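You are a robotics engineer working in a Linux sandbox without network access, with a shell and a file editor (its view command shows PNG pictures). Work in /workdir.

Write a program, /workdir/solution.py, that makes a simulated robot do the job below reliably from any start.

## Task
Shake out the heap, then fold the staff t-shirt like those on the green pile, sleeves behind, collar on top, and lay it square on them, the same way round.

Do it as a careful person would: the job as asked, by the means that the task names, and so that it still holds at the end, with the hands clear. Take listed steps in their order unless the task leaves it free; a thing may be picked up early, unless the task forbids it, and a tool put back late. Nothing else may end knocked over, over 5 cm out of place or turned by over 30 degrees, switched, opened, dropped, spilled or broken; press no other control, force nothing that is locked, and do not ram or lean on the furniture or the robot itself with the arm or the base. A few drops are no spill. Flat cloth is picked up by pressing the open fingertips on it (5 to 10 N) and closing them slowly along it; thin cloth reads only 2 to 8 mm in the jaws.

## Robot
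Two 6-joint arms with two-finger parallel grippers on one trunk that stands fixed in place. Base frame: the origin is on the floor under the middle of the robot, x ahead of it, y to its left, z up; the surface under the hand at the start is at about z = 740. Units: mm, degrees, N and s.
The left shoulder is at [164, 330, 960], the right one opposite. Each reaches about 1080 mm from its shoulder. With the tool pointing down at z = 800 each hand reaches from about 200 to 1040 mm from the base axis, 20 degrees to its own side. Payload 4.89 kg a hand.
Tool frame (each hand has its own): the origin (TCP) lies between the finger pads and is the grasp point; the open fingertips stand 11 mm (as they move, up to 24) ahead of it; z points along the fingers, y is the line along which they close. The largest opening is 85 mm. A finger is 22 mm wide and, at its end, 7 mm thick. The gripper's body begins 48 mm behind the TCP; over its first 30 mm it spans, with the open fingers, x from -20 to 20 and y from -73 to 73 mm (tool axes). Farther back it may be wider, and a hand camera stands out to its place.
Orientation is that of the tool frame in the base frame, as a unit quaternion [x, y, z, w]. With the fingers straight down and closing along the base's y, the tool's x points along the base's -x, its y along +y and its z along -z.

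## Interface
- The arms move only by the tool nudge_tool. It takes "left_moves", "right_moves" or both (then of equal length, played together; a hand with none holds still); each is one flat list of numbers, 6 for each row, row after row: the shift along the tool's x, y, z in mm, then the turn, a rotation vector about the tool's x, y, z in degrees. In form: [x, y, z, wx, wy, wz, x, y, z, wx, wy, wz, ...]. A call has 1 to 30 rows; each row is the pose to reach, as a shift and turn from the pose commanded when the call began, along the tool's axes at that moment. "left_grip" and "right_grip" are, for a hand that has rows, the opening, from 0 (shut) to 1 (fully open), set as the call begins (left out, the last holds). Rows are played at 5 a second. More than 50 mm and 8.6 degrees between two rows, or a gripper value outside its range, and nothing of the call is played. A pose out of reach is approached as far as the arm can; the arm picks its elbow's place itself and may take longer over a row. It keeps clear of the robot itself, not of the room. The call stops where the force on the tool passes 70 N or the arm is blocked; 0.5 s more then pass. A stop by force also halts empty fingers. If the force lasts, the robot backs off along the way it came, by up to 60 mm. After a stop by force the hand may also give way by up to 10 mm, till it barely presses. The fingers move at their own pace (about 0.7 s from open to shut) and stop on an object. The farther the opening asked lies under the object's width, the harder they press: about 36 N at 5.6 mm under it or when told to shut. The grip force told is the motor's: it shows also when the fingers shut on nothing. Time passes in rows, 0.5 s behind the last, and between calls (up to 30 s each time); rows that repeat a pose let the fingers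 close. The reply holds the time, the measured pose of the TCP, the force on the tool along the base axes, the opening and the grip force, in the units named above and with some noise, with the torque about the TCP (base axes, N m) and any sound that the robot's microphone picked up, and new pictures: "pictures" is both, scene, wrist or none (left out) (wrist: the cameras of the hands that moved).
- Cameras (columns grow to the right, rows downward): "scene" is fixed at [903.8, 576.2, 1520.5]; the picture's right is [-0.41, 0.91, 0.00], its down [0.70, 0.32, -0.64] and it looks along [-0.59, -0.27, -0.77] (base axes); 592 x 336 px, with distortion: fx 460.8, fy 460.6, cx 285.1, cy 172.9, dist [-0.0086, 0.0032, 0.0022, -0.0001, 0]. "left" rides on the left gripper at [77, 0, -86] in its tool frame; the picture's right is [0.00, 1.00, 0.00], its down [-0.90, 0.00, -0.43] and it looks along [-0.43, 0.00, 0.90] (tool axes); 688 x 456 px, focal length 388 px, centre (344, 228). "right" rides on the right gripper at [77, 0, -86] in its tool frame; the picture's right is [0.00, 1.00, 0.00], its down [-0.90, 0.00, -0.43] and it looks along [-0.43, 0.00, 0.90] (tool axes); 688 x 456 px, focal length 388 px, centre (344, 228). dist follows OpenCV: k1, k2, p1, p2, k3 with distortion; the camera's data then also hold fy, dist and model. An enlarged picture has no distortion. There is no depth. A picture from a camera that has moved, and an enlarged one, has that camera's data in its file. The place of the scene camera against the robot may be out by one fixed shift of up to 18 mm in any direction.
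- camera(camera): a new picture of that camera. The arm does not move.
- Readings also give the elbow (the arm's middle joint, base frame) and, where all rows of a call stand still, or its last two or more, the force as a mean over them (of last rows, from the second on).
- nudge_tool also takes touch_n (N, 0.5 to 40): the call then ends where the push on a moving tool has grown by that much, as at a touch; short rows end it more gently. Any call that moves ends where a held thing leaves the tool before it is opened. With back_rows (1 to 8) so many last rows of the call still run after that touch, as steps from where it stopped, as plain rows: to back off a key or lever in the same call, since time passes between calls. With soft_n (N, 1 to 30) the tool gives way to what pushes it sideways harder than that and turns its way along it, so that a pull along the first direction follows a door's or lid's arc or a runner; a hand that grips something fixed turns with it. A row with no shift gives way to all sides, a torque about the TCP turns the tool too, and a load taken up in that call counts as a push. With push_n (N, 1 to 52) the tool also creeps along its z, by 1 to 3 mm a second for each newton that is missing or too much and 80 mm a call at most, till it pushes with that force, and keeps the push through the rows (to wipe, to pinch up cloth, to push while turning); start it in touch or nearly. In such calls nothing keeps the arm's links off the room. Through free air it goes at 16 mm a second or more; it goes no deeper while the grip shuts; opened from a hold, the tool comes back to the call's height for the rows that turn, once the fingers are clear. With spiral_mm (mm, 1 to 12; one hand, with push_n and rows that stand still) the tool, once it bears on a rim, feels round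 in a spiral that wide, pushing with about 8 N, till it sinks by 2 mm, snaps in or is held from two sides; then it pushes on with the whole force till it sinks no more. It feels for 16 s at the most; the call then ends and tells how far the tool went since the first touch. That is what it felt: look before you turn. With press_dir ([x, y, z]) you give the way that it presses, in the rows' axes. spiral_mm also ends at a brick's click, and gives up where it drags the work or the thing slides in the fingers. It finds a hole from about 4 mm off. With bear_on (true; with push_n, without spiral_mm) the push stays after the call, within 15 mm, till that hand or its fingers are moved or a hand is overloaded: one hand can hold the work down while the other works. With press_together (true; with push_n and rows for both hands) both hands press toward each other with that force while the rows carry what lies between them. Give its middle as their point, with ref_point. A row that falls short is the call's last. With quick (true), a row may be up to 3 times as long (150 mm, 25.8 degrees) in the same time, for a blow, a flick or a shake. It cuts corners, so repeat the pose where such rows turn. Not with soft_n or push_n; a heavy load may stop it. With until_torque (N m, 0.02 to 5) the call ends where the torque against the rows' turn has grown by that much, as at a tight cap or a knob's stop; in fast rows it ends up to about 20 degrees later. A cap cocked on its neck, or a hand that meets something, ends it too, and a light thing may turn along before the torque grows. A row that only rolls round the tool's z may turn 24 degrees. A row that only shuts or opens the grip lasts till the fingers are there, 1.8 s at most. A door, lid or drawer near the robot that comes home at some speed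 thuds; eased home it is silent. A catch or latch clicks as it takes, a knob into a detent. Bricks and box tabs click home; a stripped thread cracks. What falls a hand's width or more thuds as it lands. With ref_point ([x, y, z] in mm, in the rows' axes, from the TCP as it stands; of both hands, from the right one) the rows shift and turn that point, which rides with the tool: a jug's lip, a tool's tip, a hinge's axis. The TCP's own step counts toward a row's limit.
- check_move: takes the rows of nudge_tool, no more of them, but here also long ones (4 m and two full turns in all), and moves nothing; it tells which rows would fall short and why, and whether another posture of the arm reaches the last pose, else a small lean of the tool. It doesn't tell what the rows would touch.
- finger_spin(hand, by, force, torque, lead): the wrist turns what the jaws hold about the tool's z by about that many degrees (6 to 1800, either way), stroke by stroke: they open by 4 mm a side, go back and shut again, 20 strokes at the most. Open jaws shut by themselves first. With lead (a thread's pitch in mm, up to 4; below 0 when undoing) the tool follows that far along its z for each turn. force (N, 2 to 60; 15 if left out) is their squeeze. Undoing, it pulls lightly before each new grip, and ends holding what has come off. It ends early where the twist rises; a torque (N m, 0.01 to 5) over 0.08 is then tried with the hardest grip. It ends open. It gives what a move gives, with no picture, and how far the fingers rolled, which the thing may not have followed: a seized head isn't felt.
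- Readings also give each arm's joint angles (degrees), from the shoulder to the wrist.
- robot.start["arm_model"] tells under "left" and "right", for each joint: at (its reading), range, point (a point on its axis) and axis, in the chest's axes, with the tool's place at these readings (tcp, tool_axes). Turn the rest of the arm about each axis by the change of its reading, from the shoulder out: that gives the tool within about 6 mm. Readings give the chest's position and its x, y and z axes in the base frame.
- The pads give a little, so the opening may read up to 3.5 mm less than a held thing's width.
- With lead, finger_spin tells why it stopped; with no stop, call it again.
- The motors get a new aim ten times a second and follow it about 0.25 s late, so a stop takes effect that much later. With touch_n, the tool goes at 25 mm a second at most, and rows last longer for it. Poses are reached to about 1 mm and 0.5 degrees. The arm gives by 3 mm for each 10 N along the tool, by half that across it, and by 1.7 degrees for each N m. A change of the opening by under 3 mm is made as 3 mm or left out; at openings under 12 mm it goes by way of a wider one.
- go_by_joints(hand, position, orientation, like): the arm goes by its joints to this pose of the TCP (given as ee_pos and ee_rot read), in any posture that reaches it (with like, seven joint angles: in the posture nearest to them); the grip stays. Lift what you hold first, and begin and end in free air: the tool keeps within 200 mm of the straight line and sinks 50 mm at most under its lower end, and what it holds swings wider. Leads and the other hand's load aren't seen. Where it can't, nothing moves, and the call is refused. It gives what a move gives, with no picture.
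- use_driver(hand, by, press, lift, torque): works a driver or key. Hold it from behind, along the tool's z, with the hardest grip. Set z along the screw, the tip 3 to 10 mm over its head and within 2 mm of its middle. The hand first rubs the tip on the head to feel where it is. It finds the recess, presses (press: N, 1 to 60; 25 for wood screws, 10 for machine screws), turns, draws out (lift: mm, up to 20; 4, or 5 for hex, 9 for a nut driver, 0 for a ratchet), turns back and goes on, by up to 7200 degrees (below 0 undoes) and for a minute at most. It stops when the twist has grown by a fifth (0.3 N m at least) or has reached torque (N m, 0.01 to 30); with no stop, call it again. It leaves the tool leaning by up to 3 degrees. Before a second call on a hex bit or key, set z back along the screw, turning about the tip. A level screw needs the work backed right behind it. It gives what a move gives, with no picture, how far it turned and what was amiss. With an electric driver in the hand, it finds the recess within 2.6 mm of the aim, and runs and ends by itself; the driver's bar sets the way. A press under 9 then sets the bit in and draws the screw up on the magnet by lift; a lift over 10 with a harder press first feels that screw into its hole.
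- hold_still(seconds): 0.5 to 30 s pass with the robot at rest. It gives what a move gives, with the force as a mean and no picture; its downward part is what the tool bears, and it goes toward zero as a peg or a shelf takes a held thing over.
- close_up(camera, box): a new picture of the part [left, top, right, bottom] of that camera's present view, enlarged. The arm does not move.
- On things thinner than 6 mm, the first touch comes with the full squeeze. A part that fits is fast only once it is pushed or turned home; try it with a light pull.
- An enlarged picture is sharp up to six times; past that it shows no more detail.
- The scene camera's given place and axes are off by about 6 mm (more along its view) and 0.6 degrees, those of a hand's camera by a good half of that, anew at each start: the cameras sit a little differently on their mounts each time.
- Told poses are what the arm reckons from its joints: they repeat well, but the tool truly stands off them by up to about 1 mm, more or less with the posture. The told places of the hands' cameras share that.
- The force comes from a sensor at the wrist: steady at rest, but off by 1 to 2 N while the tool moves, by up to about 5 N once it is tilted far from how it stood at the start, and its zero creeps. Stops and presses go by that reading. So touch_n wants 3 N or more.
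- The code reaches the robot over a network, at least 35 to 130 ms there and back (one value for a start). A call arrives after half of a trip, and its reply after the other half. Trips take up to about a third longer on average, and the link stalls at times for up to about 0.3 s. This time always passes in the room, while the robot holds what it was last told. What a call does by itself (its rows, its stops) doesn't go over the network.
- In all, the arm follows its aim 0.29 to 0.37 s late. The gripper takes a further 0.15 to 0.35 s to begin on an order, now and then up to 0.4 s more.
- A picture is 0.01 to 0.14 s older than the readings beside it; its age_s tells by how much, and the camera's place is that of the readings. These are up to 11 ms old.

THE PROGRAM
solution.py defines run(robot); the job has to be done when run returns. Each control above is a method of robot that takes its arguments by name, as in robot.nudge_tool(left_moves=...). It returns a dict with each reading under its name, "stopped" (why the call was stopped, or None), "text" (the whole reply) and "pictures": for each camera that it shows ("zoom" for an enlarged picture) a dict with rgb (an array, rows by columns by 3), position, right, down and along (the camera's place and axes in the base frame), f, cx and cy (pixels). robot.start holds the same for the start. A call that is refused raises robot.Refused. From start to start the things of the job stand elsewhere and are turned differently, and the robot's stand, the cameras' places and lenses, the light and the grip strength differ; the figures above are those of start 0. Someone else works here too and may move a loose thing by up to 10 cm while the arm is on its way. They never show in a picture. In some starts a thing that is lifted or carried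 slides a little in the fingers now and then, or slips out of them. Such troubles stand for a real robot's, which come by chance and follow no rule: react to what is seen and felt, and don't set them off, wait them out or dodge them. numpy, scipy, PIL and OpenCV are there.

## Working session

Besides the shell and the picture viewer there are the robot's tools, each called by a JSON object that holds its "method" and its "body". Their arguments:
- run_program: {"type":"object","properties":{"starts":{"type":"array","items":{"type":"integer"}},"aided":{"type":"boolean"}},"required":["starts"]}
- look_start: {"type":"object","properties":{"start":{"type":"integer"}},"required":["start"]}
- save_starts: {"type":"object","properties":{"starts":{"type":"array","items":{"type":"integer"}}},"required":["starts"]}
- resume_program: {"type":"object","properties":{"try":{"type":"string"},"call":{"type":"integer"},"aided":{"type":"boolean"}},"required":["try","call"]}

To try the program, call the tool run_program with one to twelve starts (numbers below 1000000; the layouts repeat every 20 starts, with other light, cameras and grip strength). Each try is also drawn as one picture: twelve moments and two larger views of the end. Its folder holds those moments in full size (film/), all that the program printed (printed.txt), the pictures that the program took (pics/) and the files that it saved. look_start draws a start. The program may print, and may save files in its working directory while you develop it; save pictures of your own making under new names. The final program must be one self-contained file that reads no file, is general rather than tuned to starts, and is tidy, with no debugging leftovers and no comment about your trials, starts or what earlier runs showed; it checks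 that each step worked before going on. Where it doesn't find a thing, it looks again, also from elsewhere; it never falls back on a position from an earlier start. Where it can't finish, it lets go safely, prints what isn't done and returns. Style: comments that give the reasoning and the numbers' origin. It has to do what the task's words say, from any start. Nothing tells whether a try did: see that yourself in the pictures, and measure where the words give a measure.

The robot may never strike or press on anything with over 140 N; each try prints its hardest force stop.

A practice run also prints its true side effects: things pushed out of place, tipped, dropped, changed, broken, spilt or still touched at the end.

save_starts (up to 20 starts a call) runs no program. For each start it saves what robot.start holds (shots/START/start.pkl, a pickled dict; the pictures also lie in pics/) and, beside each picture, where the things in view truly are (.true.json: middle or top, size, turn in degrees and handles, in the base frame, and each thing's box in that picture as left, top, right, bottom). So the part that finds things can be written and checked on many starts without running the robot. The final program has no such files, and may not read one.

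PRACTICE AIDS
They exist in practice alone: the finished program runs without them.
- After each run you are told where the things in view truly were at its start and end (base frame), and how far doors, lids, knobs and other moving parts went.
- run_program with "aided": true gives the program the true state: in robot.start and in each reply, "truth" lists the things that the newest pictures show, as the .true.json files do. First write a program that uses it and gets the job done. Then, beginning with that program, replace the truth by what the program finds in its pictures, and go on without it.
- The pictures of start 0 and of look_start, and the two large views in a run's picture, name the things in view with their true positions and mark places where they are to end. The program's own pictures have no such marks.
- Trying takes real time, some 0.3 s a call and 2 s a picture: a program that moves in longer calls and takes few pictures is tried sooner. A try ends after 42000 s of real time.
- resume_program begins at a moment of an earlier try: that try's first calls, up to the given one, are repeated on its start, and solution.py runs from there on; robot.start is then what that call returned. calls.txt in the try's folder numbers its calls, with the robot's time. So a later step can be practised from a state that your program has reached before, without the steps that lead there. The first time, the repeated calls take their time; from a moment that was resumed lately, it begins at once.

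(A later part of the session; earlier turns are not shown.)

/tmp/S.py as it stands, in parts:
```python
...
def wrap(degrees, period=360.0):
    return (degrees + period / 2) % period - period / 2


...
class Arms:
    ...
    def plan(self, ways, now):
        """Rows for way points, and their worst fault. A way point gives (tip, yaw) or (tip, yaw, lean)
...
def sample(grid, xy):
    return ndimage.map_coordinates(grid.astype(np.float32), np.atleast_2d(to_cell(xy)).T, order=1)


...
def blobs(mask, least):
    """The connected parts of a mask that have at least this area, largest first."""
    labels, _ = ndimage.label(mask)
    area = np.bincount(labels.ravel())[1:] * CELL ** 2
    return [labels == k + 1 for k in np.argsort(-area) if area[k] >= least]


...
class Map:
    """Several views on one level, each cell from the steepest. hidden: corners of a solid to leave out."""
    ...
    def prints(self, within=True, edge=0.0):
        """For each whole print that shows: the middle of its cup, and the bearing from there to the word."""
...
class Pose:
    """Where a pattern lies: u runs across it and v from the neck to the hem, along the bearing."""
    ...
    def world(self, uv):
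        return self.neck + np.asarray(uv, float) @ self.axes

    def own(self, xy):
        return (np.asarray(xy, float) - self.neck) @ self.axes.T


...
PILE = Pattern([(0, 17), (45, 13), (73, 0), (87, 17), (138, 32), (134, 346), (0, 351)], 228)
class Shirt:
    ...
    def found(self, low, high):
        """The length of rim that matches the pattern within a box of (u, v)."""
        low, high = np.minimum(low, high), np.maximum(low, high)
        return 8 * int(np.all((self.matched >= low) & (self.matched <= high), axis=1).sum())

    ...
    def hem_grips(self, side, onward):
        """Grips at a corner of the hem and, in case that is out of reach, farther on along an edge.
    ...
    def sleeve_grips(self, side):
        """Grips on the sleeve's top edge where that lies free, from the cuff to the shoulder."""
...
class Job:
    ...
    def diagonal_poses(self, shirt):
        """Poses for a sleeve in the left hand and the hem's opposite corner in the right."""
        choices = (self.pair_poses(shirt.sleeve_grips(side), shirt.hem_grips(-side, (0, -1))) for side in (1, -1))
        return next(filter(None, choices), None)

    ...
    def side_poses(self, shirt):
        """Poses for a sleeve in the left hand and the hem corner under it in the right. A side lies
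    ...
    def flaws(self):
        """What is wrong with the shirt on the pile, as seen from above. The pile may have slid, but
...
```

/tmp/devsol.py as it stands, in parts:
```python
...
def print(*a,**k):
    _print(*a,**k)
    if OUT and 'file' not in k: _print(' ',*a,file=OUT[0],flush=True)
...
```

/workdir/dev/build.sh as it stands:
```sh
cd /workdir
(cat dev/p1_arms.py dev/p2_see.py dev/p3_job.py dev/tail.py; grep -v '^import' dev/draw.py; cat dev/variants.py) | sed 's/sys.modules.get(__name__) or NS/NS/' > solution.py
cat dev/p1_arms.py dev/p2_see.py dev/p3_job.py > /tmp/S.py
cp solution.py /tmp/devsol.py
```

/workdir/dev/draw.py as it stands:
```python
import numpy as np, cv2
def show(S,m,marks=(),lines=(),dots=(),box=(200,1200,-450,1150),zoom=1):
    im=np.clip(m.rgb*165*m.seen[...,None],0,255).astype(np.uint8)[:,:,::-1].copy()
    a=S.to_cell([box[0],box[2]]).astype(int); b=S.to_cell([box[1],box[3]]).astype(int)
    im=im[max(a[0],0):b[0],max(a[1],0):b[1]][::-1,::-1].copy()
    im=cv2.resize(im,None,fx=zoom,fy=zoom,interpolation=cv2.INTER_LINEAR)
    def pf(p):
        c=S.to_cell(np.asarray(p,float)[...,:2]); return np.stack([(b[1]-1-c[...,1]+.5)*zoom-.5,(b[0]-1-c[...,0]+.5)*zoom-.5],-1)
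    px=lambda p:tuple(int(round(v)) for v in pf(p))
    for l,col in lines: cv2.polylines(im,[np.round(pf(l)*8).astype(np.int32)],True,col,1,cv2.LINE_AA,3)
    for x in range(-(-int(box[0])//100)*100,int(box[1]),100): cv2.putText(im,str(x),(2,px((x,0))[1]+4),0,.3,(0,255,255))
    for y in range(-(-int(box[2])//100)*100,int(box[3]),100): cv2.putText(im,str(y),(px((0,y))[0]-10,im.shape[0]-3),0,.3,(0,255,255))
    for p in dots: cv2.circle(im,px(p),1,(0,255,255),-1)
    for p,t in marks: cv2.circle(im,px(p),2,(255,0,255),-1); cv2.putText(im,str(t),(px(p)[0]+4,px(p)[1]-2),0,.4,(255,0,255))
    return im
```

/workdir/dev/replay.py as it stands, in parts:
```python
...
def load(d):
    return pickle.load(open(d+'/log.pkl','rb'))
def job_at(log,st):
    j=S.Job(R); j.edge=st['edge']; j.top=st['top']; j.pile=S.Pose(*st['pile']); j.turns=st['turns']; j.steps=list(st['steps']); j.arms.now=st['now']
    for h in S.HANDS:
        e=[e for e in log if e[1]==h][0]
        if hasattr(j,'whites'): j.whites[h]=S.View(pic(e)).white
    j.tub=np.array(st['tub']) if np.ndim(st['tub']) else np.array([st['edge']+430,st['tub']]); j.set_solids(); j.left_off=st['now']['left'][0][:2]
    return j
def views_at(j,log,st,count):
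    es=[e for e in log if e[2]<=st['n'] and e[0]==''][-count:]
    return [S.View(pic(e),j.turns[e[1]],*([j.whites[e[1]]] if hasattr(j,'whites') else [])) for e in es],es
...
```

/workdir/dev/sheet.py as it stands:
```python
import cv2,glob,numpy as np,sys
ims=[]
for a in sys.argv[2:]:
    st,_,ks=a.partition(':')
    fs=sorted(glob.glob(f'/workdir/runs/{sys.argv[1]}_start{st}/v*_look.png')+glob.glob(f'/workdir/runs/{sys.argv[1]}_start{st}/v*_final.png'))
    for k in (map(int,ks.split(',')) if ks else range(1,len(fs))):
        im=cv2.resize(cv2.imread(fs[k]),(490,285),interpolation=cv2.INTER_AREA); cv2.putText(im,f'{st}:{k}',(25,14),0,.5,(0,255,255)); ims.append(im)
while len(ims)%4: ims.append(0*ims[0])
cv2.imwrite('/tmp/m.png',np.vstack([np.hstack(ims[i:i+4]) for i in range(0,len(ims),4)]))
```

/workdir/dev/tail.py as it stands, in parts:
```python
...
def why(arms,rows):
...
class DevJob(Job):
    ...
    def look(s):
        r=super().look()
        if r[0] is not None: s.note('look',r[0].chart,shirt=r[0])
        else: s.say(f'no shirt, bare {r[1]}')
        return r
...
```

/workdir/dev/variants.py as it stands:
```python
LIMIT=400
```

```bash
cd /workdir; cat /tmp/w1.txt | cut -c1-330; cat runs/025_start119/log.txt | cut -c1-200; ls runs/025_start119 runs/025_start119/*/
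```

```text
== 0 t=148 cpu=7 ['survey t=11', 'tail length 524', 'tail length 710', 'shake_out t=59', 'lay_by_side t=78', 'lay_by_hem t=98', 'fold_hem_under t=116', 'lay_on_pile t=147', 'flaws: []', 'un[]']
== 1 t=185 cpu=9 ['survey t=11', 'tail length 384', 'tail length 708', 'shake_out t=60', 'tail length 706', 'shake_out t=95', 'lay_by_side t=114', "FAULT 13 in lay_by_hem/drag {'rtub7': 13}", "FAULT 10 in drag/release {'rtub7': 12}", 'lay_by_hem t=135', 'fold_hem_under t=152', 'lay_on_pile t=183', 'flaws: []', 'un[]']
== 2 t=169 cpu=9 ['survey t=11', 'tail length 707', 'shake_out t=44', 'tail length 706', 'shake_out t=79', 'lay_by_side t=98', 'lay_by_hem t=118', 'fold_hem_under t=136', 'lay_on_pile t=168', 'flaws: []', 'un[]']
== 3 t=183 cpu=9 ['survey t=11', 'tail length 387', 'tail length 705', 'shake_out t=59', 'tail length 705', 'shake_out t=93', 'lay_by_side t=112', "FAULT 13 in lay_by_hem/drag {'rreach': 13}", "FAULT 13 in drag/release {'rreach': 13}", 'lay_by_hem t=132', 'fold_hem_under t=150', 'lay_on_pile t=181', 'flaws: []', 'un[]']
== 4 t=135 cpu=7 ['survey t=11', 'tail length 665', 'shake_out t=44', 'lay_by_side t=64', 'lay_by_hem t=84', 'fold_hem_under t=102', 'lay_on_pile t=133', 'flaws: []', 'un[]']
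== 5 t=149 cpu=7 ['survey t=11', 'tail length 526', 'tail length 708', 'shake_out t=59', 'lay_by_side t=78', 'lay_by_hem t=98', 'fold_hem_under t=116', 'lay_on_pile t=147', 'flaws: []', 'un[]']
== 6 t=148 cpu=7 ['survey t=11', 'tail length 522', 'tail length 708', 'shake_out t=60', 'lay_by_side t=78', 'lay_by_hem t=98', 'fold_hem_under t=116', 'lay_on_pile t=147', 'flaws: []', 'un[]']
== 7 t=135 cpu=7 ['survey t=12', 'tail length 663', 'shake_out t=45', 'lay_by_side t=64', 'lay_by_hem t=85', 'fold_hem_under t=103', 'lay_on_pile t=134', 'flaws: []', 'un[]']
== 8 t=149 cpu=7 ['survey t=12', 'tail length 523', 'tail length 705', 'shake_out t=59', 'lay_by_side t=78', 'lay_by_hem t=99', 'fold_hem_under t=117', 'lay_on_pile t=148', 'flaws: []', 'un[]']
== 9 t=135 cpu=7 ['survey t=11', 'tail length 708', 'shake_out t=44', 'lay_by_side t=64', 'lay_by_hem t=84', 'fold_hem_under t=102', 'lay_on_pile t=133', 'flaws: []', 'un[]']
== 10 t=168 cpu=9 ['survey t=11', 'tail length 707', 'shake_out t=44', 'tail length 705', 'shake_out t=78', 'lay_by_side t=97', 'lay_by_hem t=117', 'fold_hem_under t=135', 'lay_on_pile t=166', 'flaws: []', 'un[]']
== 11 t=135 cpu=7 ['survey t=12', 'tail length 663', 'shake_out t=45', "FAULT 6 in lay_by_side/pinch {'rreach': 6}", 'lay_by_side t=64', 'lay_by_hem t=85', 'fold_hem_under t=103', 'lay_on_pile t=134', 'flaws: []', 'un[]']
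== 12 t=149 cpu=6 ['survey t=12', 'tail length 708', 'shake_out t=44', 'tail length 704', 'shake_out t=78', 'lay_by_side t=98', "FAULT 8 in fold_hem_under/pinch {'rreach': 8, 'gap': 8}", 'fold_hem_under t=116', 'lay_on_pile t=147', 'flaws: []', 'un[]']
    GAP 15 row 7/13 t103
== 13 t=134 cpu=6 ['survey t=12', 'tail length 661', 'shake_out t=46', 'lay_by_side t=65', 'lay_by_hem t=84', 'fold_hem_under t=101', 'lay_on_pile t=132', 'flaws: []', 'un[]']
== 14 t=135 cpu=6 ["FAULT 28 in calibrate/look_from {'rwall2': 28}", "FAULT 9 in calibrate/look_from {'rwall2': 14}", 'survey t=11', 'tail length 663', 'shake_out t=44', 'lay_by_side t=63', 'lay_by_hem t=84', 'fold_hem_under t=102', 'lay_on_pile t=133', 'flaws: []', 'un[]']
== 15 t=169 cpu=7 ['survey t=11', 'tail length 709', 'shake_out t=44', 'tail length 705', 'shake_out t=79', 'lay_by_side t=98', 'lay_by_hem t=119', 'fold_hem_under t=136', 'lay_on_pile t=167', 'flaws: []', 'un[]']
== 16 t=183 cpu=7 ['survey t=12', 'tail length 382', 'tail length 708', 'shake_out t=59', 'tail length 703', 'shake_out t=93', 'lay_by_side t=112', 'lay_by_hem t=133', 'fold_hem_under t=150', 'lay_on_pile t=181', 'flaws: []', 'un[]']
== 17 t=169 cpu=7 ['survey t=11', 'tail length 708', 'shake_out t=44', 'tail length 707', 'shake_out t=78', 'lay_by_side t=98', 'lay_by_hem t=118', 'fold_hem_under t=136', 'lay_on_pile t=167', 'flaws: []', 'un[]']
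== 18 t=134 cpu=5 ['survey t=11', 'tail length 709', 'shake_out t=45', 'lay_by_side t=64', 'lay_by_hem t=84', 'fold_hem_under t=101', 'lay_on_pile t=133', 'flaws: []', 'un[]']
== 19 t=135 cpu=6 ['survey t=11', 'tail length 661', 'shake_out t=45', 'lay_by_side t=64', 'lay_by_hem t=85', 'fold_hem_under t=103', 'lay_on_pile t=134', 'flaws: []', 'un[]']
  order True
[1 pinch 16] t=126.6 real=63 l:[440, 195, 759] L0 F[0.8, 0.8, 0.7] w85.2 r:[687, 194, 758] L0 F[0.6, -0.4, 1.4] w85.2
[2 pinch 6] t=131.1 real=636 l:[441, 196, 769] L0 F[1.7, 1.9, 7.8] w7.2 r:[688, 195, 768] L0 F[0.1, -0.3, 7.8] w7.2
[3 pinch 1] t=131.9 real=732 l:[441, 197, 785] L1 F[0.6, 0.5, -0.5] w7.2 r:[686, 196, 783] L0 F[0.0, -0.3, -0.3] w7.2
[4 lay_on_pile 30] t=138.7 real=1635 l:[614, -327, 1054] L56 F[-3.8, 3.1, 0.9] w6.8 r:[366, -327, 1054] L56 F[-1.7, 0.3, -2.3] w6.8
[5 lay_on_pile 12] t=142.0 real=2083 l:[613, -55, 809] L56 F[-2.9, 3.0, 2.9] w6.8 r:[366, -56, 809] L56 F[-1.1, 0.0, -0.6] w6.8
[6 lay_on_pile 11] t=145.4 real=2384 l:[613, -5, 888] L56 F[-2.6, 2.8, 1.6] w20.0 r:[365, -6, 890] L56 F[-2.0, -0.2, -2.3] w20.0
[7 lay_on_pile 22] t=150.6 real=2609 l:[408, 723, 1243] L0 F[0.3, -0.3, -0.1] w30.0 r:[365, -288, 894] L0 F[1.3, 0.6, -0.9] w30.0
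[8 look_from 6] t=152.5 real=2628 l:[480, 229, 1253] L8 F[0.5, 0.4, -0.3] w85.2 r:[481, -172, 1255] L8 F[0.9, -0.2, 0.2] w85.2
   truth {'centre': [508.0, -180.0, 790.0], 'corners': [[671.0, -324.0, 783.0], [673.0, -40.0, 799.0], [354.0, -44.0, 789.0], [347.0, -321.0, 787.0]], 'top_z': 812.0, 'own_corners': [[660.0, -148.0, 7
  final: [-152. -175.]..[140. 186.] shift [-2. -3.] turn -1.3
  flaws: []
  []
  laid: top 812.0 centre [508.0, -180.0, 790.0] corners [[671.0, -324.0, 783.0], [673.0, -40.0, 799.0], [354.0, -44.0, 789.0], [347.0, -321.0, 787.0]]
runs/025_start119:
calls.txt
film
film.png
log.pkl
log.txt
pics
printed.txt
solution.py
v01_final.png

runs/025_start119/film/:
00_0s.png
01_13s.png
02_28s.png
03_47s.png
04_59s.png
05_72s.png
06_83s.png
07_95s.png
08_108s.png
09_131s.png
10_151s.png
11_153s.png

runs/025_start119/pics/:
116_left.json
116_left.png
117_right.json
117_right.png
118_scene.json
118_scene.png
119_right.json
119_right.png
```

View /workdir/runs/025_start119/film.png

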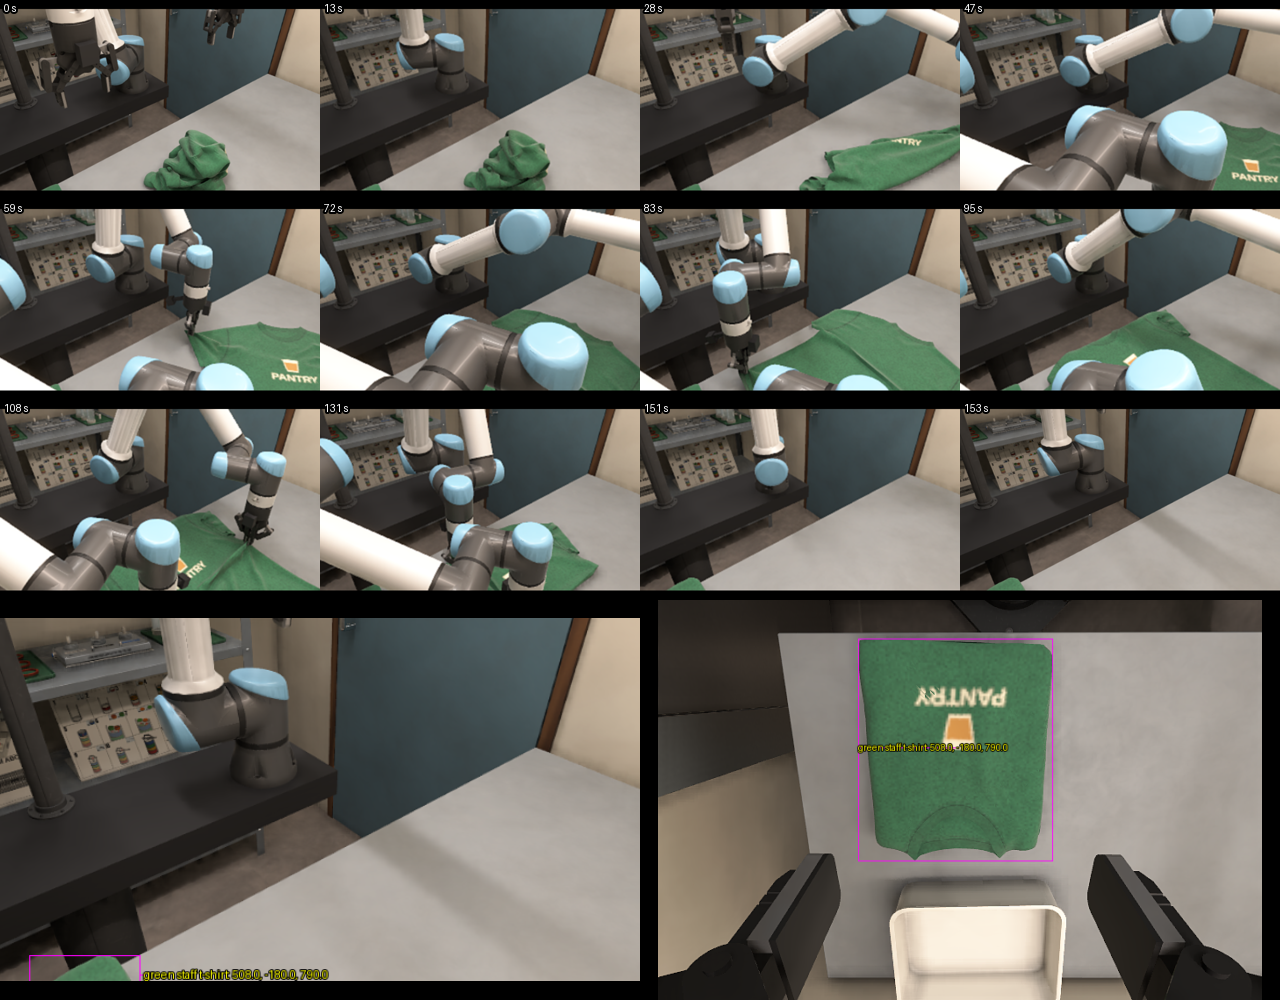

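```bash
cd /workdir; sh dev/build.sh; cat > /tmp/c1.py <<'E'
import sys,glob; sys.path[:0]=['/workdir/dev','/tmp']
from replay import *
# flaws on logged finals
for d in sorted(glob.glob('/workdir/runs/024_start*'))+['/workdir/runs/025_start119']+sorted(glob.glob('/workdir/runs/022_start*')):
    log,states=load(d)
    for st in [s for s in states if s['tag']=='final']:
        j=job_at(log,st); views,es=views_at(j,log,st,2)
        j.look_from=lambda **k:views
        centre=j.pile.world((0,S.MIDDLE)); chart=S.Map(views[1:],j.top+14)
        masks=[m for m in S.blobs(chart.cloth,20000) if S.sample(m,centre)[0]>.5]; pr=chart.prints(masks[0])
        info=''
        if pr:
            rim=chart.rim(masks[0])[0]; frames=[S.Pose(pr[0][0],j.pile.way+t) for t in range(-15,16)]; f=min(frames,key=lambda f:np.ptp(f.own(rim),axis=0).prod()); own=f.own(rim)
            info=(np.ptp(own,axis=0).round(),((own.min(0)+own.max(0))/2+(0,S.PILE.cup[1]-S.MIDDLE)).round(),round(S.wrap(pr[0][1]-f.way),1))
        print(d[-3:],[e[1] for e in es],info,j.flaws())
E
python /tmp/c1.py; python dev/sheet.py 024 310:5,6,7 307:1 313:5,6; ls -la /tmp/m.png
```

```text
300 ['left', 'right'] (array([307., 375.]), array([-2., 11.]), 1.0) []
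301 ['left', 'right'] (array([301., 349.]), array([-6., 14.]), -3.2) []
303 ['left', 'right'] (array([303., 351.]), array([ 5., 18.]), 0.1) []
306 ['left', 'right'] (array([310., 367.]), array([-4., 13.]), 0.9) []
307 ['left', 'right'] (array([309., 362.]), array([-6.,  9.]), -1.0) []
308 ['left', 'right'] (array([314., 363.]), array([-21.,   7.]), -1.4) ["the shirt's outline is 28 by 1 mm off the pile's size"]
314 ['left', 'right'] (array([308., 363.]), array([-8., 15.]), 1.6) []
315 ['left', 'right'] (array([311., 372.]), array([ 4., 18.]), -2.6) []
317 ['left', 'right'] (array([303., 366.]), array([-8., 20.]), 0.1) []
319 ['left', 'right'] (array([307., 368.]), array([-2., 13.]), 0.9) []
119 ['left', 'right'] (array([292., 362.]), array([-4.,  9.]), -1.3) []
204 ['left', 'right'] (array([306., 355.]), array([-10.,   4.]), -1.3) []
205 ['left', 'right'] (array([314., 355.]), array([-18.,   8.]), -1.3) ["the shirt's outline is 28 by -7 mm off the pile's size"]
212 ['left', 'right'] (array([306., 341.]), array([-6.,  2.]), -0.2) []
-rw-r--r-- 1 agent agent 958434 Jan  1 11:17 /tmp/m.png
```

View /tmp/m.png

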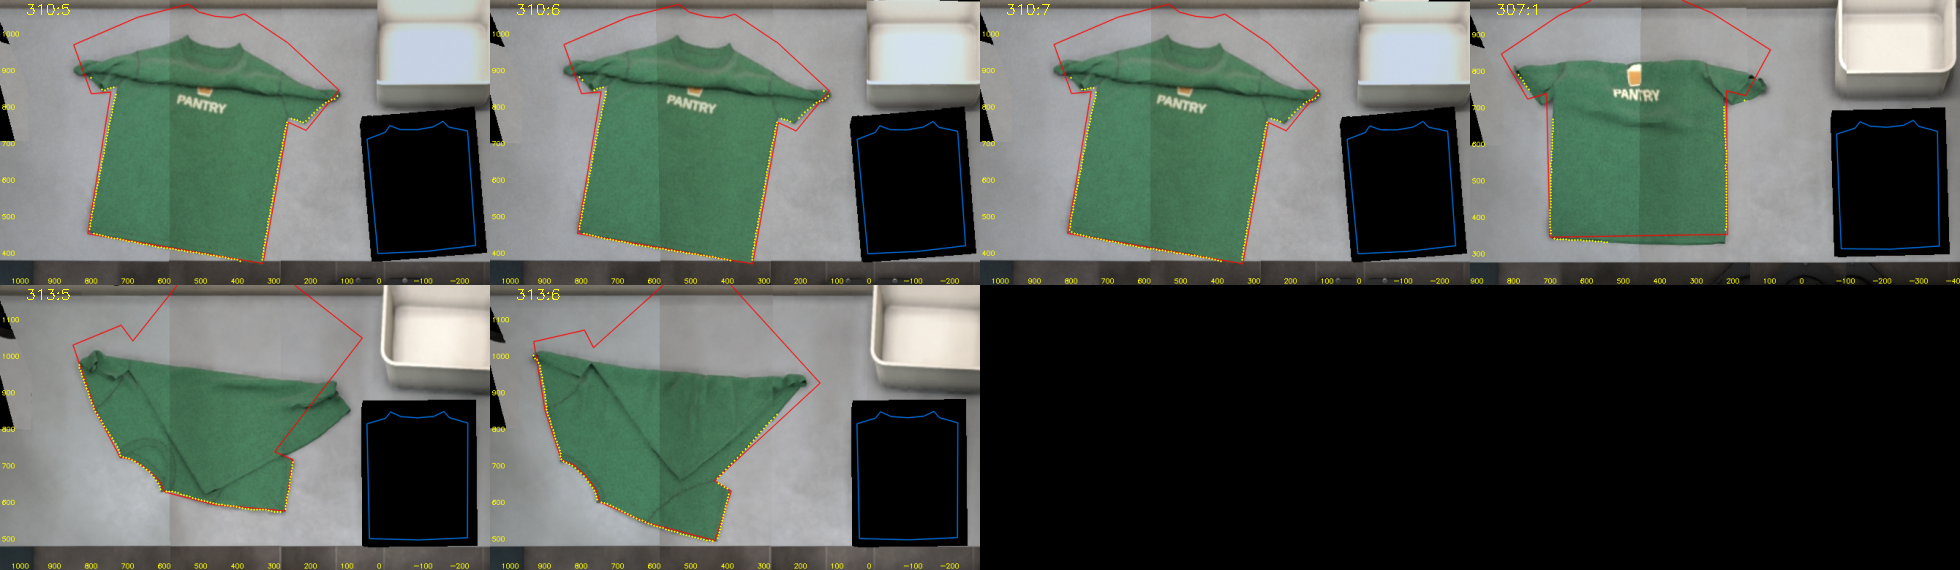

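```bash
cd /workdir; grep -n "FAULT\|Setback\|done:" runs/024_start310/printed.txt | cut -c1-200; cat > /tmp/c2.py <<'E'
import sys,glob; sys.path[:0]=['/workdir/dev','/tmp']
from replay import *
src=open('/workdir/dev/tail.py').read(); i=src.index('def why'); k=src.index('MAPS=[]'); exec(src[i:k],S.__dict__)
def rep(j,name,p):
    if not p: print('  ',name,None); return
    ap=[dict(p,**{h:(p[h][0]+130*S.UP,p[h][1]) for h in S.HANDS}),p]; rows,f=j.arms.plan(ap,j.arms.now)
    print('  ',name,{h:(p[h][0].round(),round(p[h][1]),p[h][2].round()) for h in p},'fault',round(f),S.why(j.arms,rows))
for d,k in (('310',2),('310',5),('310',6),('307',1),('313',5),('313',6)):
    j,sh,es=look('/workdir/runs/024_start'+d,k,4); print(d,k,j.steps[-4:],sh.known,round(sh.spread,2),sh.face,'edge',round(j.edge),'side',round(j.side))
    rep(j,'side',j.side_poses(sh)); rep(j,'diag',j.diagonal_poses(sh))
    for s in (1,-1): print('     ',s,'sleeve',[g[0].round().tolist() for g in sh.sleeve_grips(s)],'hem',[g[0].round().tolist() for g in sh.hem_grips(s,(0,-1))],sh.found((s*200,280),(s*290,660)))
E
python /tmp/c2.py
```

```text
1:done: survey t=14
5:done: shake_out t=71
8:done: shake_out t=110
10:done: lay_by_hem t=134
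13:done: shake_out t=175
16:done: shake_out t=213
18:FAULT 25 in lay_by_side/pinch {'gap': 32}
19:Setback: a move was cut short: out of reach
21:FAULT 25 in lay_by_side/pinch {'gap': 32}
22:Setback: a move was cut short: out of reach
24:FAULT 25 in lay_by_side/pinch {'gap': 32}
25:Setback: a move was cut short: out of reach
28:done: shake_out t=293
32:done: shake_out t=347
35:Setback: a pinch came up empty
310 2 ['survey', 'shake_out', 'shake_out'] True 0.86 None edge 372 side 52
   side None
   diag {'left': (array([927., 867., 748.]), 31, array([14.,  8.])), 'right': (array([423., 316., 748.]), 55, array([ 7., 10.]))} fault 0 {}
      1 sleeve [[927.0, 867.0], [921.0, 844.0]] hem [[450.0, 758.0], [486.0, 755.0], [509.0, 754.0], [541.0, 753.0]] 384
      -1 sleeve [[864.0, 178.0]] hem [[423.0, 316.0], [454.0, 317.0], [478.0, 317.0], [510.0, 317.0]] 376
310 5 ['shake_out', 'lay_by_hem', 'shake_out', 'shake_out'] True 0.9 front edge 372 side 52
   side {'left': (array([832., 144., 748.]), -63, array([ 2., -4.])), 'right': (array([395., 350., 748.]), 20, array([-15.,  -5.]))} fault 1 {'gap': 9}
   diag {'left': (array([903., 815., 748.]), 27, array([14.,  7.])), 'right': (array([394., 350., 748.]), 5, array([-16.,  -1.]))} fault 0 {}
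      1 sleeve [[903.0, 815.0]] hem [[469.0, 785.0], [500.0, 778.0], [524.0, 773.0], [556.0, 767.0]] 368
      -1 sleeve [[832.0, 144.0]] hem [[394.0, 350.0], [432.0, 348.0], [455.0, 344.0], [488.0, 339.0]] 376
310 6 ['lay_by_hem', 'shake_out', 'shake_out', 'setback'] True 0.9 front edge 372 side 52
   side {'left': (array([831., 143., 748.]), -62, array([ 2., -4.])), 'right': (array([395., 350., 748.]), 20, array([-15.,  -6.]))} fault 0 {'gap': 10}
   diag {'left': (array([904., 817., 748.]), 28, array([14.,  8.])), 'right': (array([394., 350., 748.]), 5, array([-16.,  -1.]))} fault 0 {}
      1 sleeve [[904.0, 817.0]] hem [[469.0, 785.0], [500.0, 778.0], [524.0, 774.0], [556.0, 768.0]] 368
      -1 sleeve [[831.0, 143.0]] hem [[394.0, 350.0], [432.0, 349.0], [456.0, 345.0], [488.0, 339.0]] 376
307 1 ['survey', 'shake_out'] True 0.77 front edge 275 side -76
   side None
   diag None
      1 sleeve [] hem [[360.0, 681.0], [394.0, 681.0], [417.0, 679.0], [450.0, 679.0]] 320
      -1 sleeve [] hem [[346.0, 241.0], [373.0, 243.0], [404.0, 241.0], [436.0, 241.0]] 344
313 5 ['lay_by_side', 'lay_by_hem', 'shake_out', 'shake_out'] True 0.54 None edge 476 side 52
   side None
   diag {'left': (array([974., 810., 748.]), 48, array([16., 18.])), 'right': (array([858., 122., 748.]), -94, array([ 2., 24.]))} fault 0 {}
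      1 sleeve [[590.0, 288.0], [600.0, 356.0], [600.0, 361.0], [610.0, 410.0]] hem [[858.0, 122.0], [839.0, 136.0], [821.0, 159.0], [802.0, 183.0]] 0
      -1 sleeve [[974.0, 810.0], [954.0, 806.0], [950.0, 805.0], [896.0, 785.0]] hem [] 0
313 6 ['lay_by_hem', 'shake_out', 'shake_out', 'shake_out'] True 0.66 None edge 476 side 53
   side None
   diag None
      1 sleeve [[511.0, 445.0], [529.0, 508.0], [531.0, 514.0], [549.0, 574.0]] hem [[925.0, 209.0], [909.0, 235.0], [883.0, 257.0], [860.0, 276.0]] 200
      -1 sleeve [[992.0, 911.0], [990.0, 911.0], [950.0, 888.0], [870.0, 876.0]] hem [] 0
```

```bash
cd /workdir; cut -c1-190 runs/024_start313/printed.txt; grep -n "drag\|release" runs/024_start313/log.txt | cut -c1-170; python dev/sheet.py 024 313
```

```text
done: survey t=13
look: edge 476 pile [677. -91.] -179.5 top 778 tub [420. -61.]; shirt [ 910. -200.] way 94.7 matched 312 spill 0 spread 0.16 up False down False known False
tail length 688
done: shake_out t=52
look: edge 476 pile [677. -92.] -179.5 top 778 tub [420. -25.]; shirt [730. 795.] way -54.4 matched 920 spill 64 spread 0.59 up True down False known True
waist: covers 0.52 widths [np.float64(12.0), np.float64(250.0)] False
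done: lay_by_side t=72
look: edge 476 pile [677. -92.] -179.7 top 778 tub [418. -58.]; shirt [568. 689.] way 279.5 matched 912 spill 0 spread 0.96 up False down True known True
done: lay_by_hem t=96
look: edge 476 pile [677. -92.] -179.5 top 778 tub [418. -59.]; shirt [271. 314.] way 12.3 matched 680 spill 0 spread 0.89 up True down False known True
waist: covers 1.00 widths [np.float64(192.0), np.float64(234.0)] False
tail length 696
done: shake_out t=134
look: edge 476 pile [677. -92.] -179.5 top 778 tub [420. -23.]; shirt [638. 292.] way 31.6 matched 880 spill 184 spread 0.54 up False down False known True
tail length 630
tail length 612
done: shake_out t=189
look: edge 476 pile [676. -92.] -179.5 top 778 tub [418. -60.]; shirt [674. 661.] way 321.9 matched 840 spill 200 spread 0.54 up False down False known True
tail length 746
done: shake_out t=228
look: edge 476 pile [677. -92.] -179.5 top 778 tub [418. -61.]; shirt [657. 803.] way 312.3 matched 1080 spill 0 spread 0.66 up False down False known True
tail length 714
done: shake_out t=269
look: edge 476 pile [676. -92.] -179.4 top 778 tub [420. -61.]; shirt [587. 339.] way 30.9 matched 1320 spill 0 spread 0.67 up True down False known True
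waist: covers 0.65 widths [np.float64(250.0), np.float64(70.0)] False
tail length 679
done: shake_out t=308
look: edge 476 pile [677. -91.] -179.5 top 778 tub [420. -25.]; shirt [1132.  409.] way 167.9 matched 136 spill 16 spread 0.35 up True down False known False
waist: covers 0.44 widths [np.float64(0.0), np.float64(0.0)] False
tail length 571
tail length 609
Setback: the cloth slipped out
look: edge 476 pile [677. -92.] -179.5 top 778 tub [420. -61.]; shirt [ 595. 1364.] way 284.2 matched 512 spill 16 spread 0.37 up False down False known False
tail length 686
time up
turns {'left': array([-0.06031135, -0.08935553, -0.28515769]), 'right': array([ 0.13190946,  0.05013411, -0.14938118])}
23:[30 drag 16] t=49.7 real=3539 l:[970, 881, 788] L42 F[-2.1, -4.2, 0.2] w3.9 r:[855, 112, 794] L20 F[-0.2, 1.0, -0.2] w2.7
24:[31 release 6] t=51.6 real=3662 l:[970, 882, 887] L42 F[-1.8, -1.9, 0.7] w39.9 r:[855, 112, 893] L20 F[-0.3, -1.8, -0.7] w39.6
34:[43 drag 18] t=70.5 real=4451 l:[938, 576, 790] L0 F[-0.4, -1.0, 0.2] w4.5 r:[864, 133, 788] L20 F[-0.8, -1.4, -0.1] w3.6
35:[44 release 6] t=72.5 real=4558 l:[938, 576, 890] L0 F[0.2, -0.5, -0.2] w40.5 r:[864, 133, 888] L20 F[-0.2, -1.3, -0.2] w40.5
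46:[57 drag 16] t=94.1 real=5992 l:[908, 544, 831] L0 F[0.3, -2.3, -0.2] w3.3 r:[890, 196, 821] L42 F[-1.4, -0.5, -1.0] w3.6
47:[58 release 6] t=96.0 real=6233 l:[908, 545, 931] L1 F[0.7, -0.5, -0.9] w40.5 r:[891, 195, 922] L42 F[-0.4, -2.9, -0.9] w39.6
64:[76 drag 16] t=131.7 real=9049 l:[971, 863, 791] L30 F[-1.6, -4.7, 1.0] w3.9 r:[854, 115, 794] L20 F[-0.1, 1.9, -0.5] w4.5
65:[77 release 6] t=134.5 real=9184 l:[970, 864, 892] L30 F[-1.0, -2.1, 0.2] w39.9 r:[854, 115, 893] L20 F[-0.3, -1.5, -0.5] w40.5
76:[90 release 6] t=157.4 real=10452 l:[893, 954, 922] L30 F[-0.7, -2.0, 0.0] w36.9 r:[602, 161, 1202] L10 F[0.1, -0.9, 0.3] w84.9
87:[101 drag 16] t=186.4 real=13299 l:[960, 798, 790] L20 F[-1.6, -4.1, -0.3] w3.9 r:[846, 112, 790] L20 F[-0.2, 1.4, -0.2] w5.1
88:[102 release 6] t=189.2 real=13390 l:[961, 794, 892] L20 F[-0.1, -1.3, -0.3] w39.9 r:[846, 112, 891] L20 F[-0.7, -1.5, -0.6] w40.5
104:[120 drag 17] t=225.7 real=16324 l:[977, 925, 787] L42 F[-2.6, -5.6, 0.1] w5.1 r:[854, 110, 793] L19 F[-0.1, 1.4, -0.2] w3.6
105:[121 release 6] t=228.5 real=16413 l:[977, 927, 887] L42 F[-1.9, -2.3, -0.7] w39.9 r:[853, 110, 893] L20 F[0.2, -1.4, -0.7] w40.5
121:[139 drag 16] t=267.4 real=18031 l:[973, 899, 789] L42 F[-2.1, -5.0, -0.2] w3.3 r:[855, 111, 794] L20 F[0.0, 1.1, -0.3] w4.8
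122:[140 release 6] t=269.3 real=18109 l:[973, 899, 887] L42 F[-2.0, -1.9, -0.2] w39.9 r:[854, 111, 894] L20 F[0.2, -1.2, -0.8] w39.6
139:[158 drag 16] t=306.1 real=20242 l:[966, 833, 789] L30 F[-1.5, -5.1, 0.4] w3.6 r:[855, 114, 794] L20 F[0.1, 1.5, -0.1] w3.9
140:[159 release 6] t=308.0 real=20307 l:[966, 834, 890] L30 F[-1.8, -2.6, -1.1] w39.6 r:[854, 114, 894] L20 F[0.2, -1.5, -0.3] w39.9
152:[172 release 6] t=331.7 real=20931 l:[894, 953, 921] L30 F[-0.9, -1.7, -0.1] w36.0 r:[602, 161, 1203] L10 F[-0.1, -0.7, -0.1] w85.2
163:[183 drag 16] t=360.8 real=21766 l:[960, 793, 794] L20 F[-1.5, -1.4, -0.2] w4.5 r:[850, 110, 794] L20 F[-0.3, -1.5, -0.2] w0.0
165:[184 release 6] t=362.8 real=21808 l:[962, 789, 894] L20 F[-0.2, -1.6, -0.9] w36.3 r:[850, 110, 794] L20 F[0.0, -1.2, -0.1] w0.0
181:[203 drag 16] t=401.0 real=23008 l:[969, 852, 790] L30 F[-1.6, -5.1, 0.0] w3.9 r:[853, 113, 794] L20 F[0.2, 1.4, -0.1] w3.6
```

View /tmp/m.png

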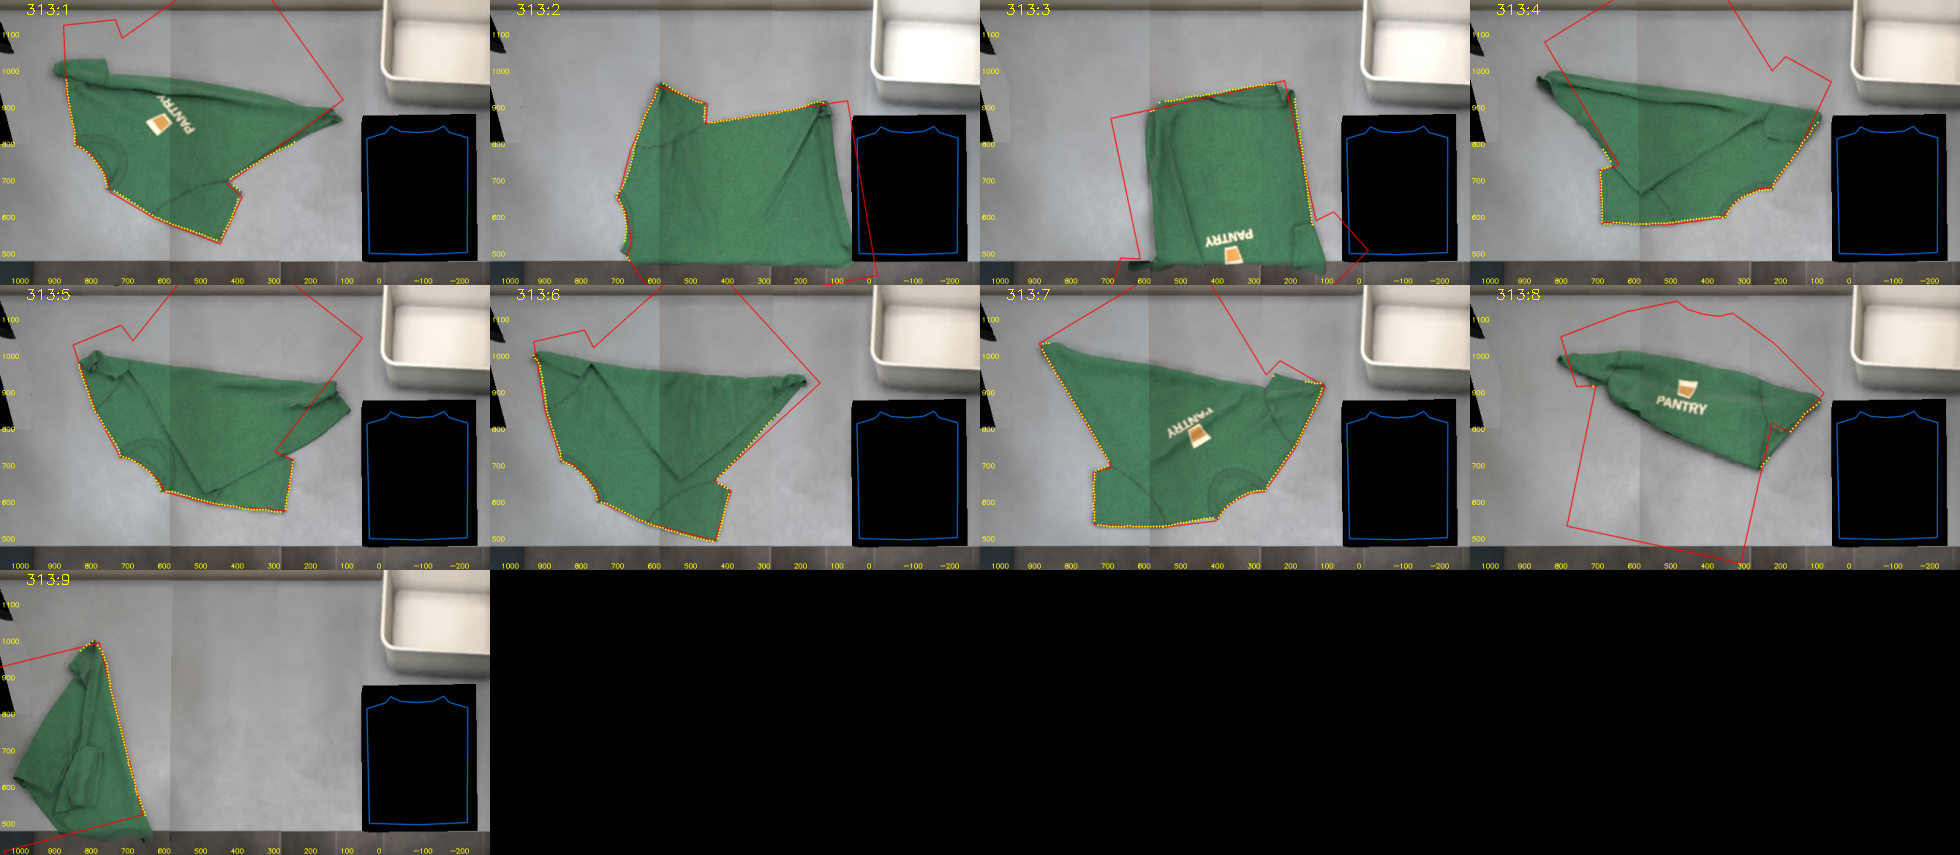

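```bash
cd /workdir; grep -n FAULT runs/024_start314/printed.txt; head -12 runs/024_start301/calls.txt | cut -c1-250; ls runs/024_start301/pics | tail -8; cut -c1-200 runs/024_start301/printed.txt; python dev/sheet.py 024 301; cp /tmp/m.png /tmp/m1.png; python /tmp/f.py | cut -c1-160; python - <<'E'
import cv2,numpy as np
a=cv2.imread('/tmp/m1.png'); b=cv2.imread('/tmp/m.png'); w=max(a.shape[1],b.shape[1])
p=lambda i:np.pad(i,((0,0),(0,w-i.shape[1]),(0,0)))
cv2.imwrite('/tmp/m.png',np.vstack([p(a),p(b)]))
E
```

```text
1:FAULT 23 in calibrate/look_from {'rwall2': 23}
1 1.8 s nudge_tool
2 1.8 s camera
3 2.0 s camera
4 4.2 s nudge_tool
5 4.3 s camera
6 4.4 s camera
7 7.4 s nudge_tool
8 7.5 s camera
9 7.6 s camera
10 11.2 s nudge_tool
11 13.3 s nudge_tool
12 14.4 s nudge_tool
108_left.json
108_left.png
120_left.json
120_left.png
121_right.json
121_right.png
122_scene.json
122_scene.png
done: survey t=14
look: edge 424 pile [ 633. -148.] -179.7 top 778 tub [428.  68.]; shirt [427. 848.] way 281.2 matched 360 spill 0 spread 0.20 up False down False known False
Setback: a pinch came up empty
look: edge 424 pile [ 633. -148.] -179.7 top 778 tub [428.  70.]; shirt [428. 850.] way 281.0 matched 344 spill 0 spread 0.20 up False down False known False
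tail length 652
done: shake_out t=70
look: edge 424 pile [ 633. -148.] -179.7 top 778 tub [430.  70.]; shirt [1107.  748.] way 234.3 matched 1008 spill 24 spread 0.64 up False down False known True
done: lay_by_side t=94
look: edge 424 pile [ 633. -148.] -179.8 top 778 tub [428.  68.]; shirt [627. 694.] way -96.8 matched 976 spill 0 spread 0.99 up True down False known True
waist: covers 1.00 widths [np.float64(226.0), np.float64(182.0)] False
FAULT 13 in lay_by_hem/drag {'rtub7': 13}
FAULT 11 in drag/release {'rtub7': 12}
done: lay_by_hem t=118
look: edge 424 pile [ 634. -148.] -179.8 top 778 tub [428.  68.]; shirt [276. 341.] way -0.7 matched 768 spill 0 spread 0.97 up True down False known True
waist: covers 1.00 widths [np.float64(226.0), np.float64(242.0)] True
done: fold_hem_under t=141
look: edge 424 pile [ 633. -148.] -179.7 top 778 tub [428.  68.]; shirt [451. 351.] way 0.3 matched 840 spill 0 spread 0.54 up True down False known True
packet: fold (np.float64(367.26315983662903), np.float64(0.4118257615901226)) (array([ 7., -8.]), np.float64(375.26315983662903))
order True
done: lay_on_pile t=175
final: [-146. -161.]..[152. 184.] shift [15.  5.] turn -3.2
flaws: []
undone: []
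turns {'left': array([ 0.15088895, -0.33159642, -0.10117577]), 'right': array([-0.01264753, -0.07057331, -0.029269  ])}
300 -152..153(304) -151..159(310) -150..154(304) -147..155(302) -140..155(295) v -22..357 rect [310. 378.] ang -0.5
    pile -144..142(286) -141..141(282) -136..136(272) -135..135(270) -137..135(272) v -2..359
301 -148..154(301) -147..149(296) -145..145(290) -142..147(289) -138..154(291) v 5..356 rect [303. 350.] ang 0.0
    pile -142..140(282) -139..139(278) -134..135(268) -134..133(267) -134..134(268) v 1..355
303 -145..155(299) -147..157(304) -147..153(300) -146..152(298) -145..148(292) v -0..350 rect [304. 351.] ang 0.6
    pile -141..140(281) -139..138(276) -133..133(266) -133..130(263) -135..131(266) v 2..355
306 -136..175(311) -131..180(311) -124..182(306) -117..185(302) -111..185(296) v -2..371 rect [311. 369.] ang -5.1
    pile -144..143(287) -142..142(284) -136..137(274) -135..135(270) -136..137(273) v -3..361
307 -153..156(309) -155..151(306) -157..150(307) -157..149(306) -155..151(306) v -9..355 rect [310. 366.] ang 1.0
    pile -144..142(286) -141..141(282) -137..136(272) -135..134(268) -137..135(272) v -2..359
308 -153..161(314) -154..159(312) -151..163(314) -149..164(312) -144..162(306) v -2..365 rect [316. 365.] ang -0.7
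    pile -145..142(287) -143..141(283) -137..135(272) -137..134(270) -138..134(272) v -3..358
314 -147..163(310) -146..158(304) -140..158(298) -136..160(296) -132..162(294) v -6..360 rect [310. 365.] ang -0.3
    pile -145..143(288) -142..142(284) -136..136(272) -136..134(270) -137..137(274) v -2..358
315 -149..161(310) -150..158(308) -150..153(303) -149..152(301) -147..156(303) v -5..371 rect [314. 374.] ang -0.6
    pile -146..143(289) -142..141(283) -138..137(275) -137..136(272) -138..136(274) v -3..360
317 -145..156(301) -147..152(299) -148..149(297) -147..150(297) -147..153(300) v -11..357 rect [304. 368.] ang 0.9
    pile -140..140(280) -137..138(276) -133..133(266) -133..132(265) -135..131(266) v 2..355
319 -154..154(308) -155..151(306) -154..148(302) -152..146(298) -145..147(292) v -6..363 rect [308. 370.] ang 0.9
    pile -144..142(286) -141..141(282) -136..136(272) -134..134(268) -135..135(270) v -2..357
```

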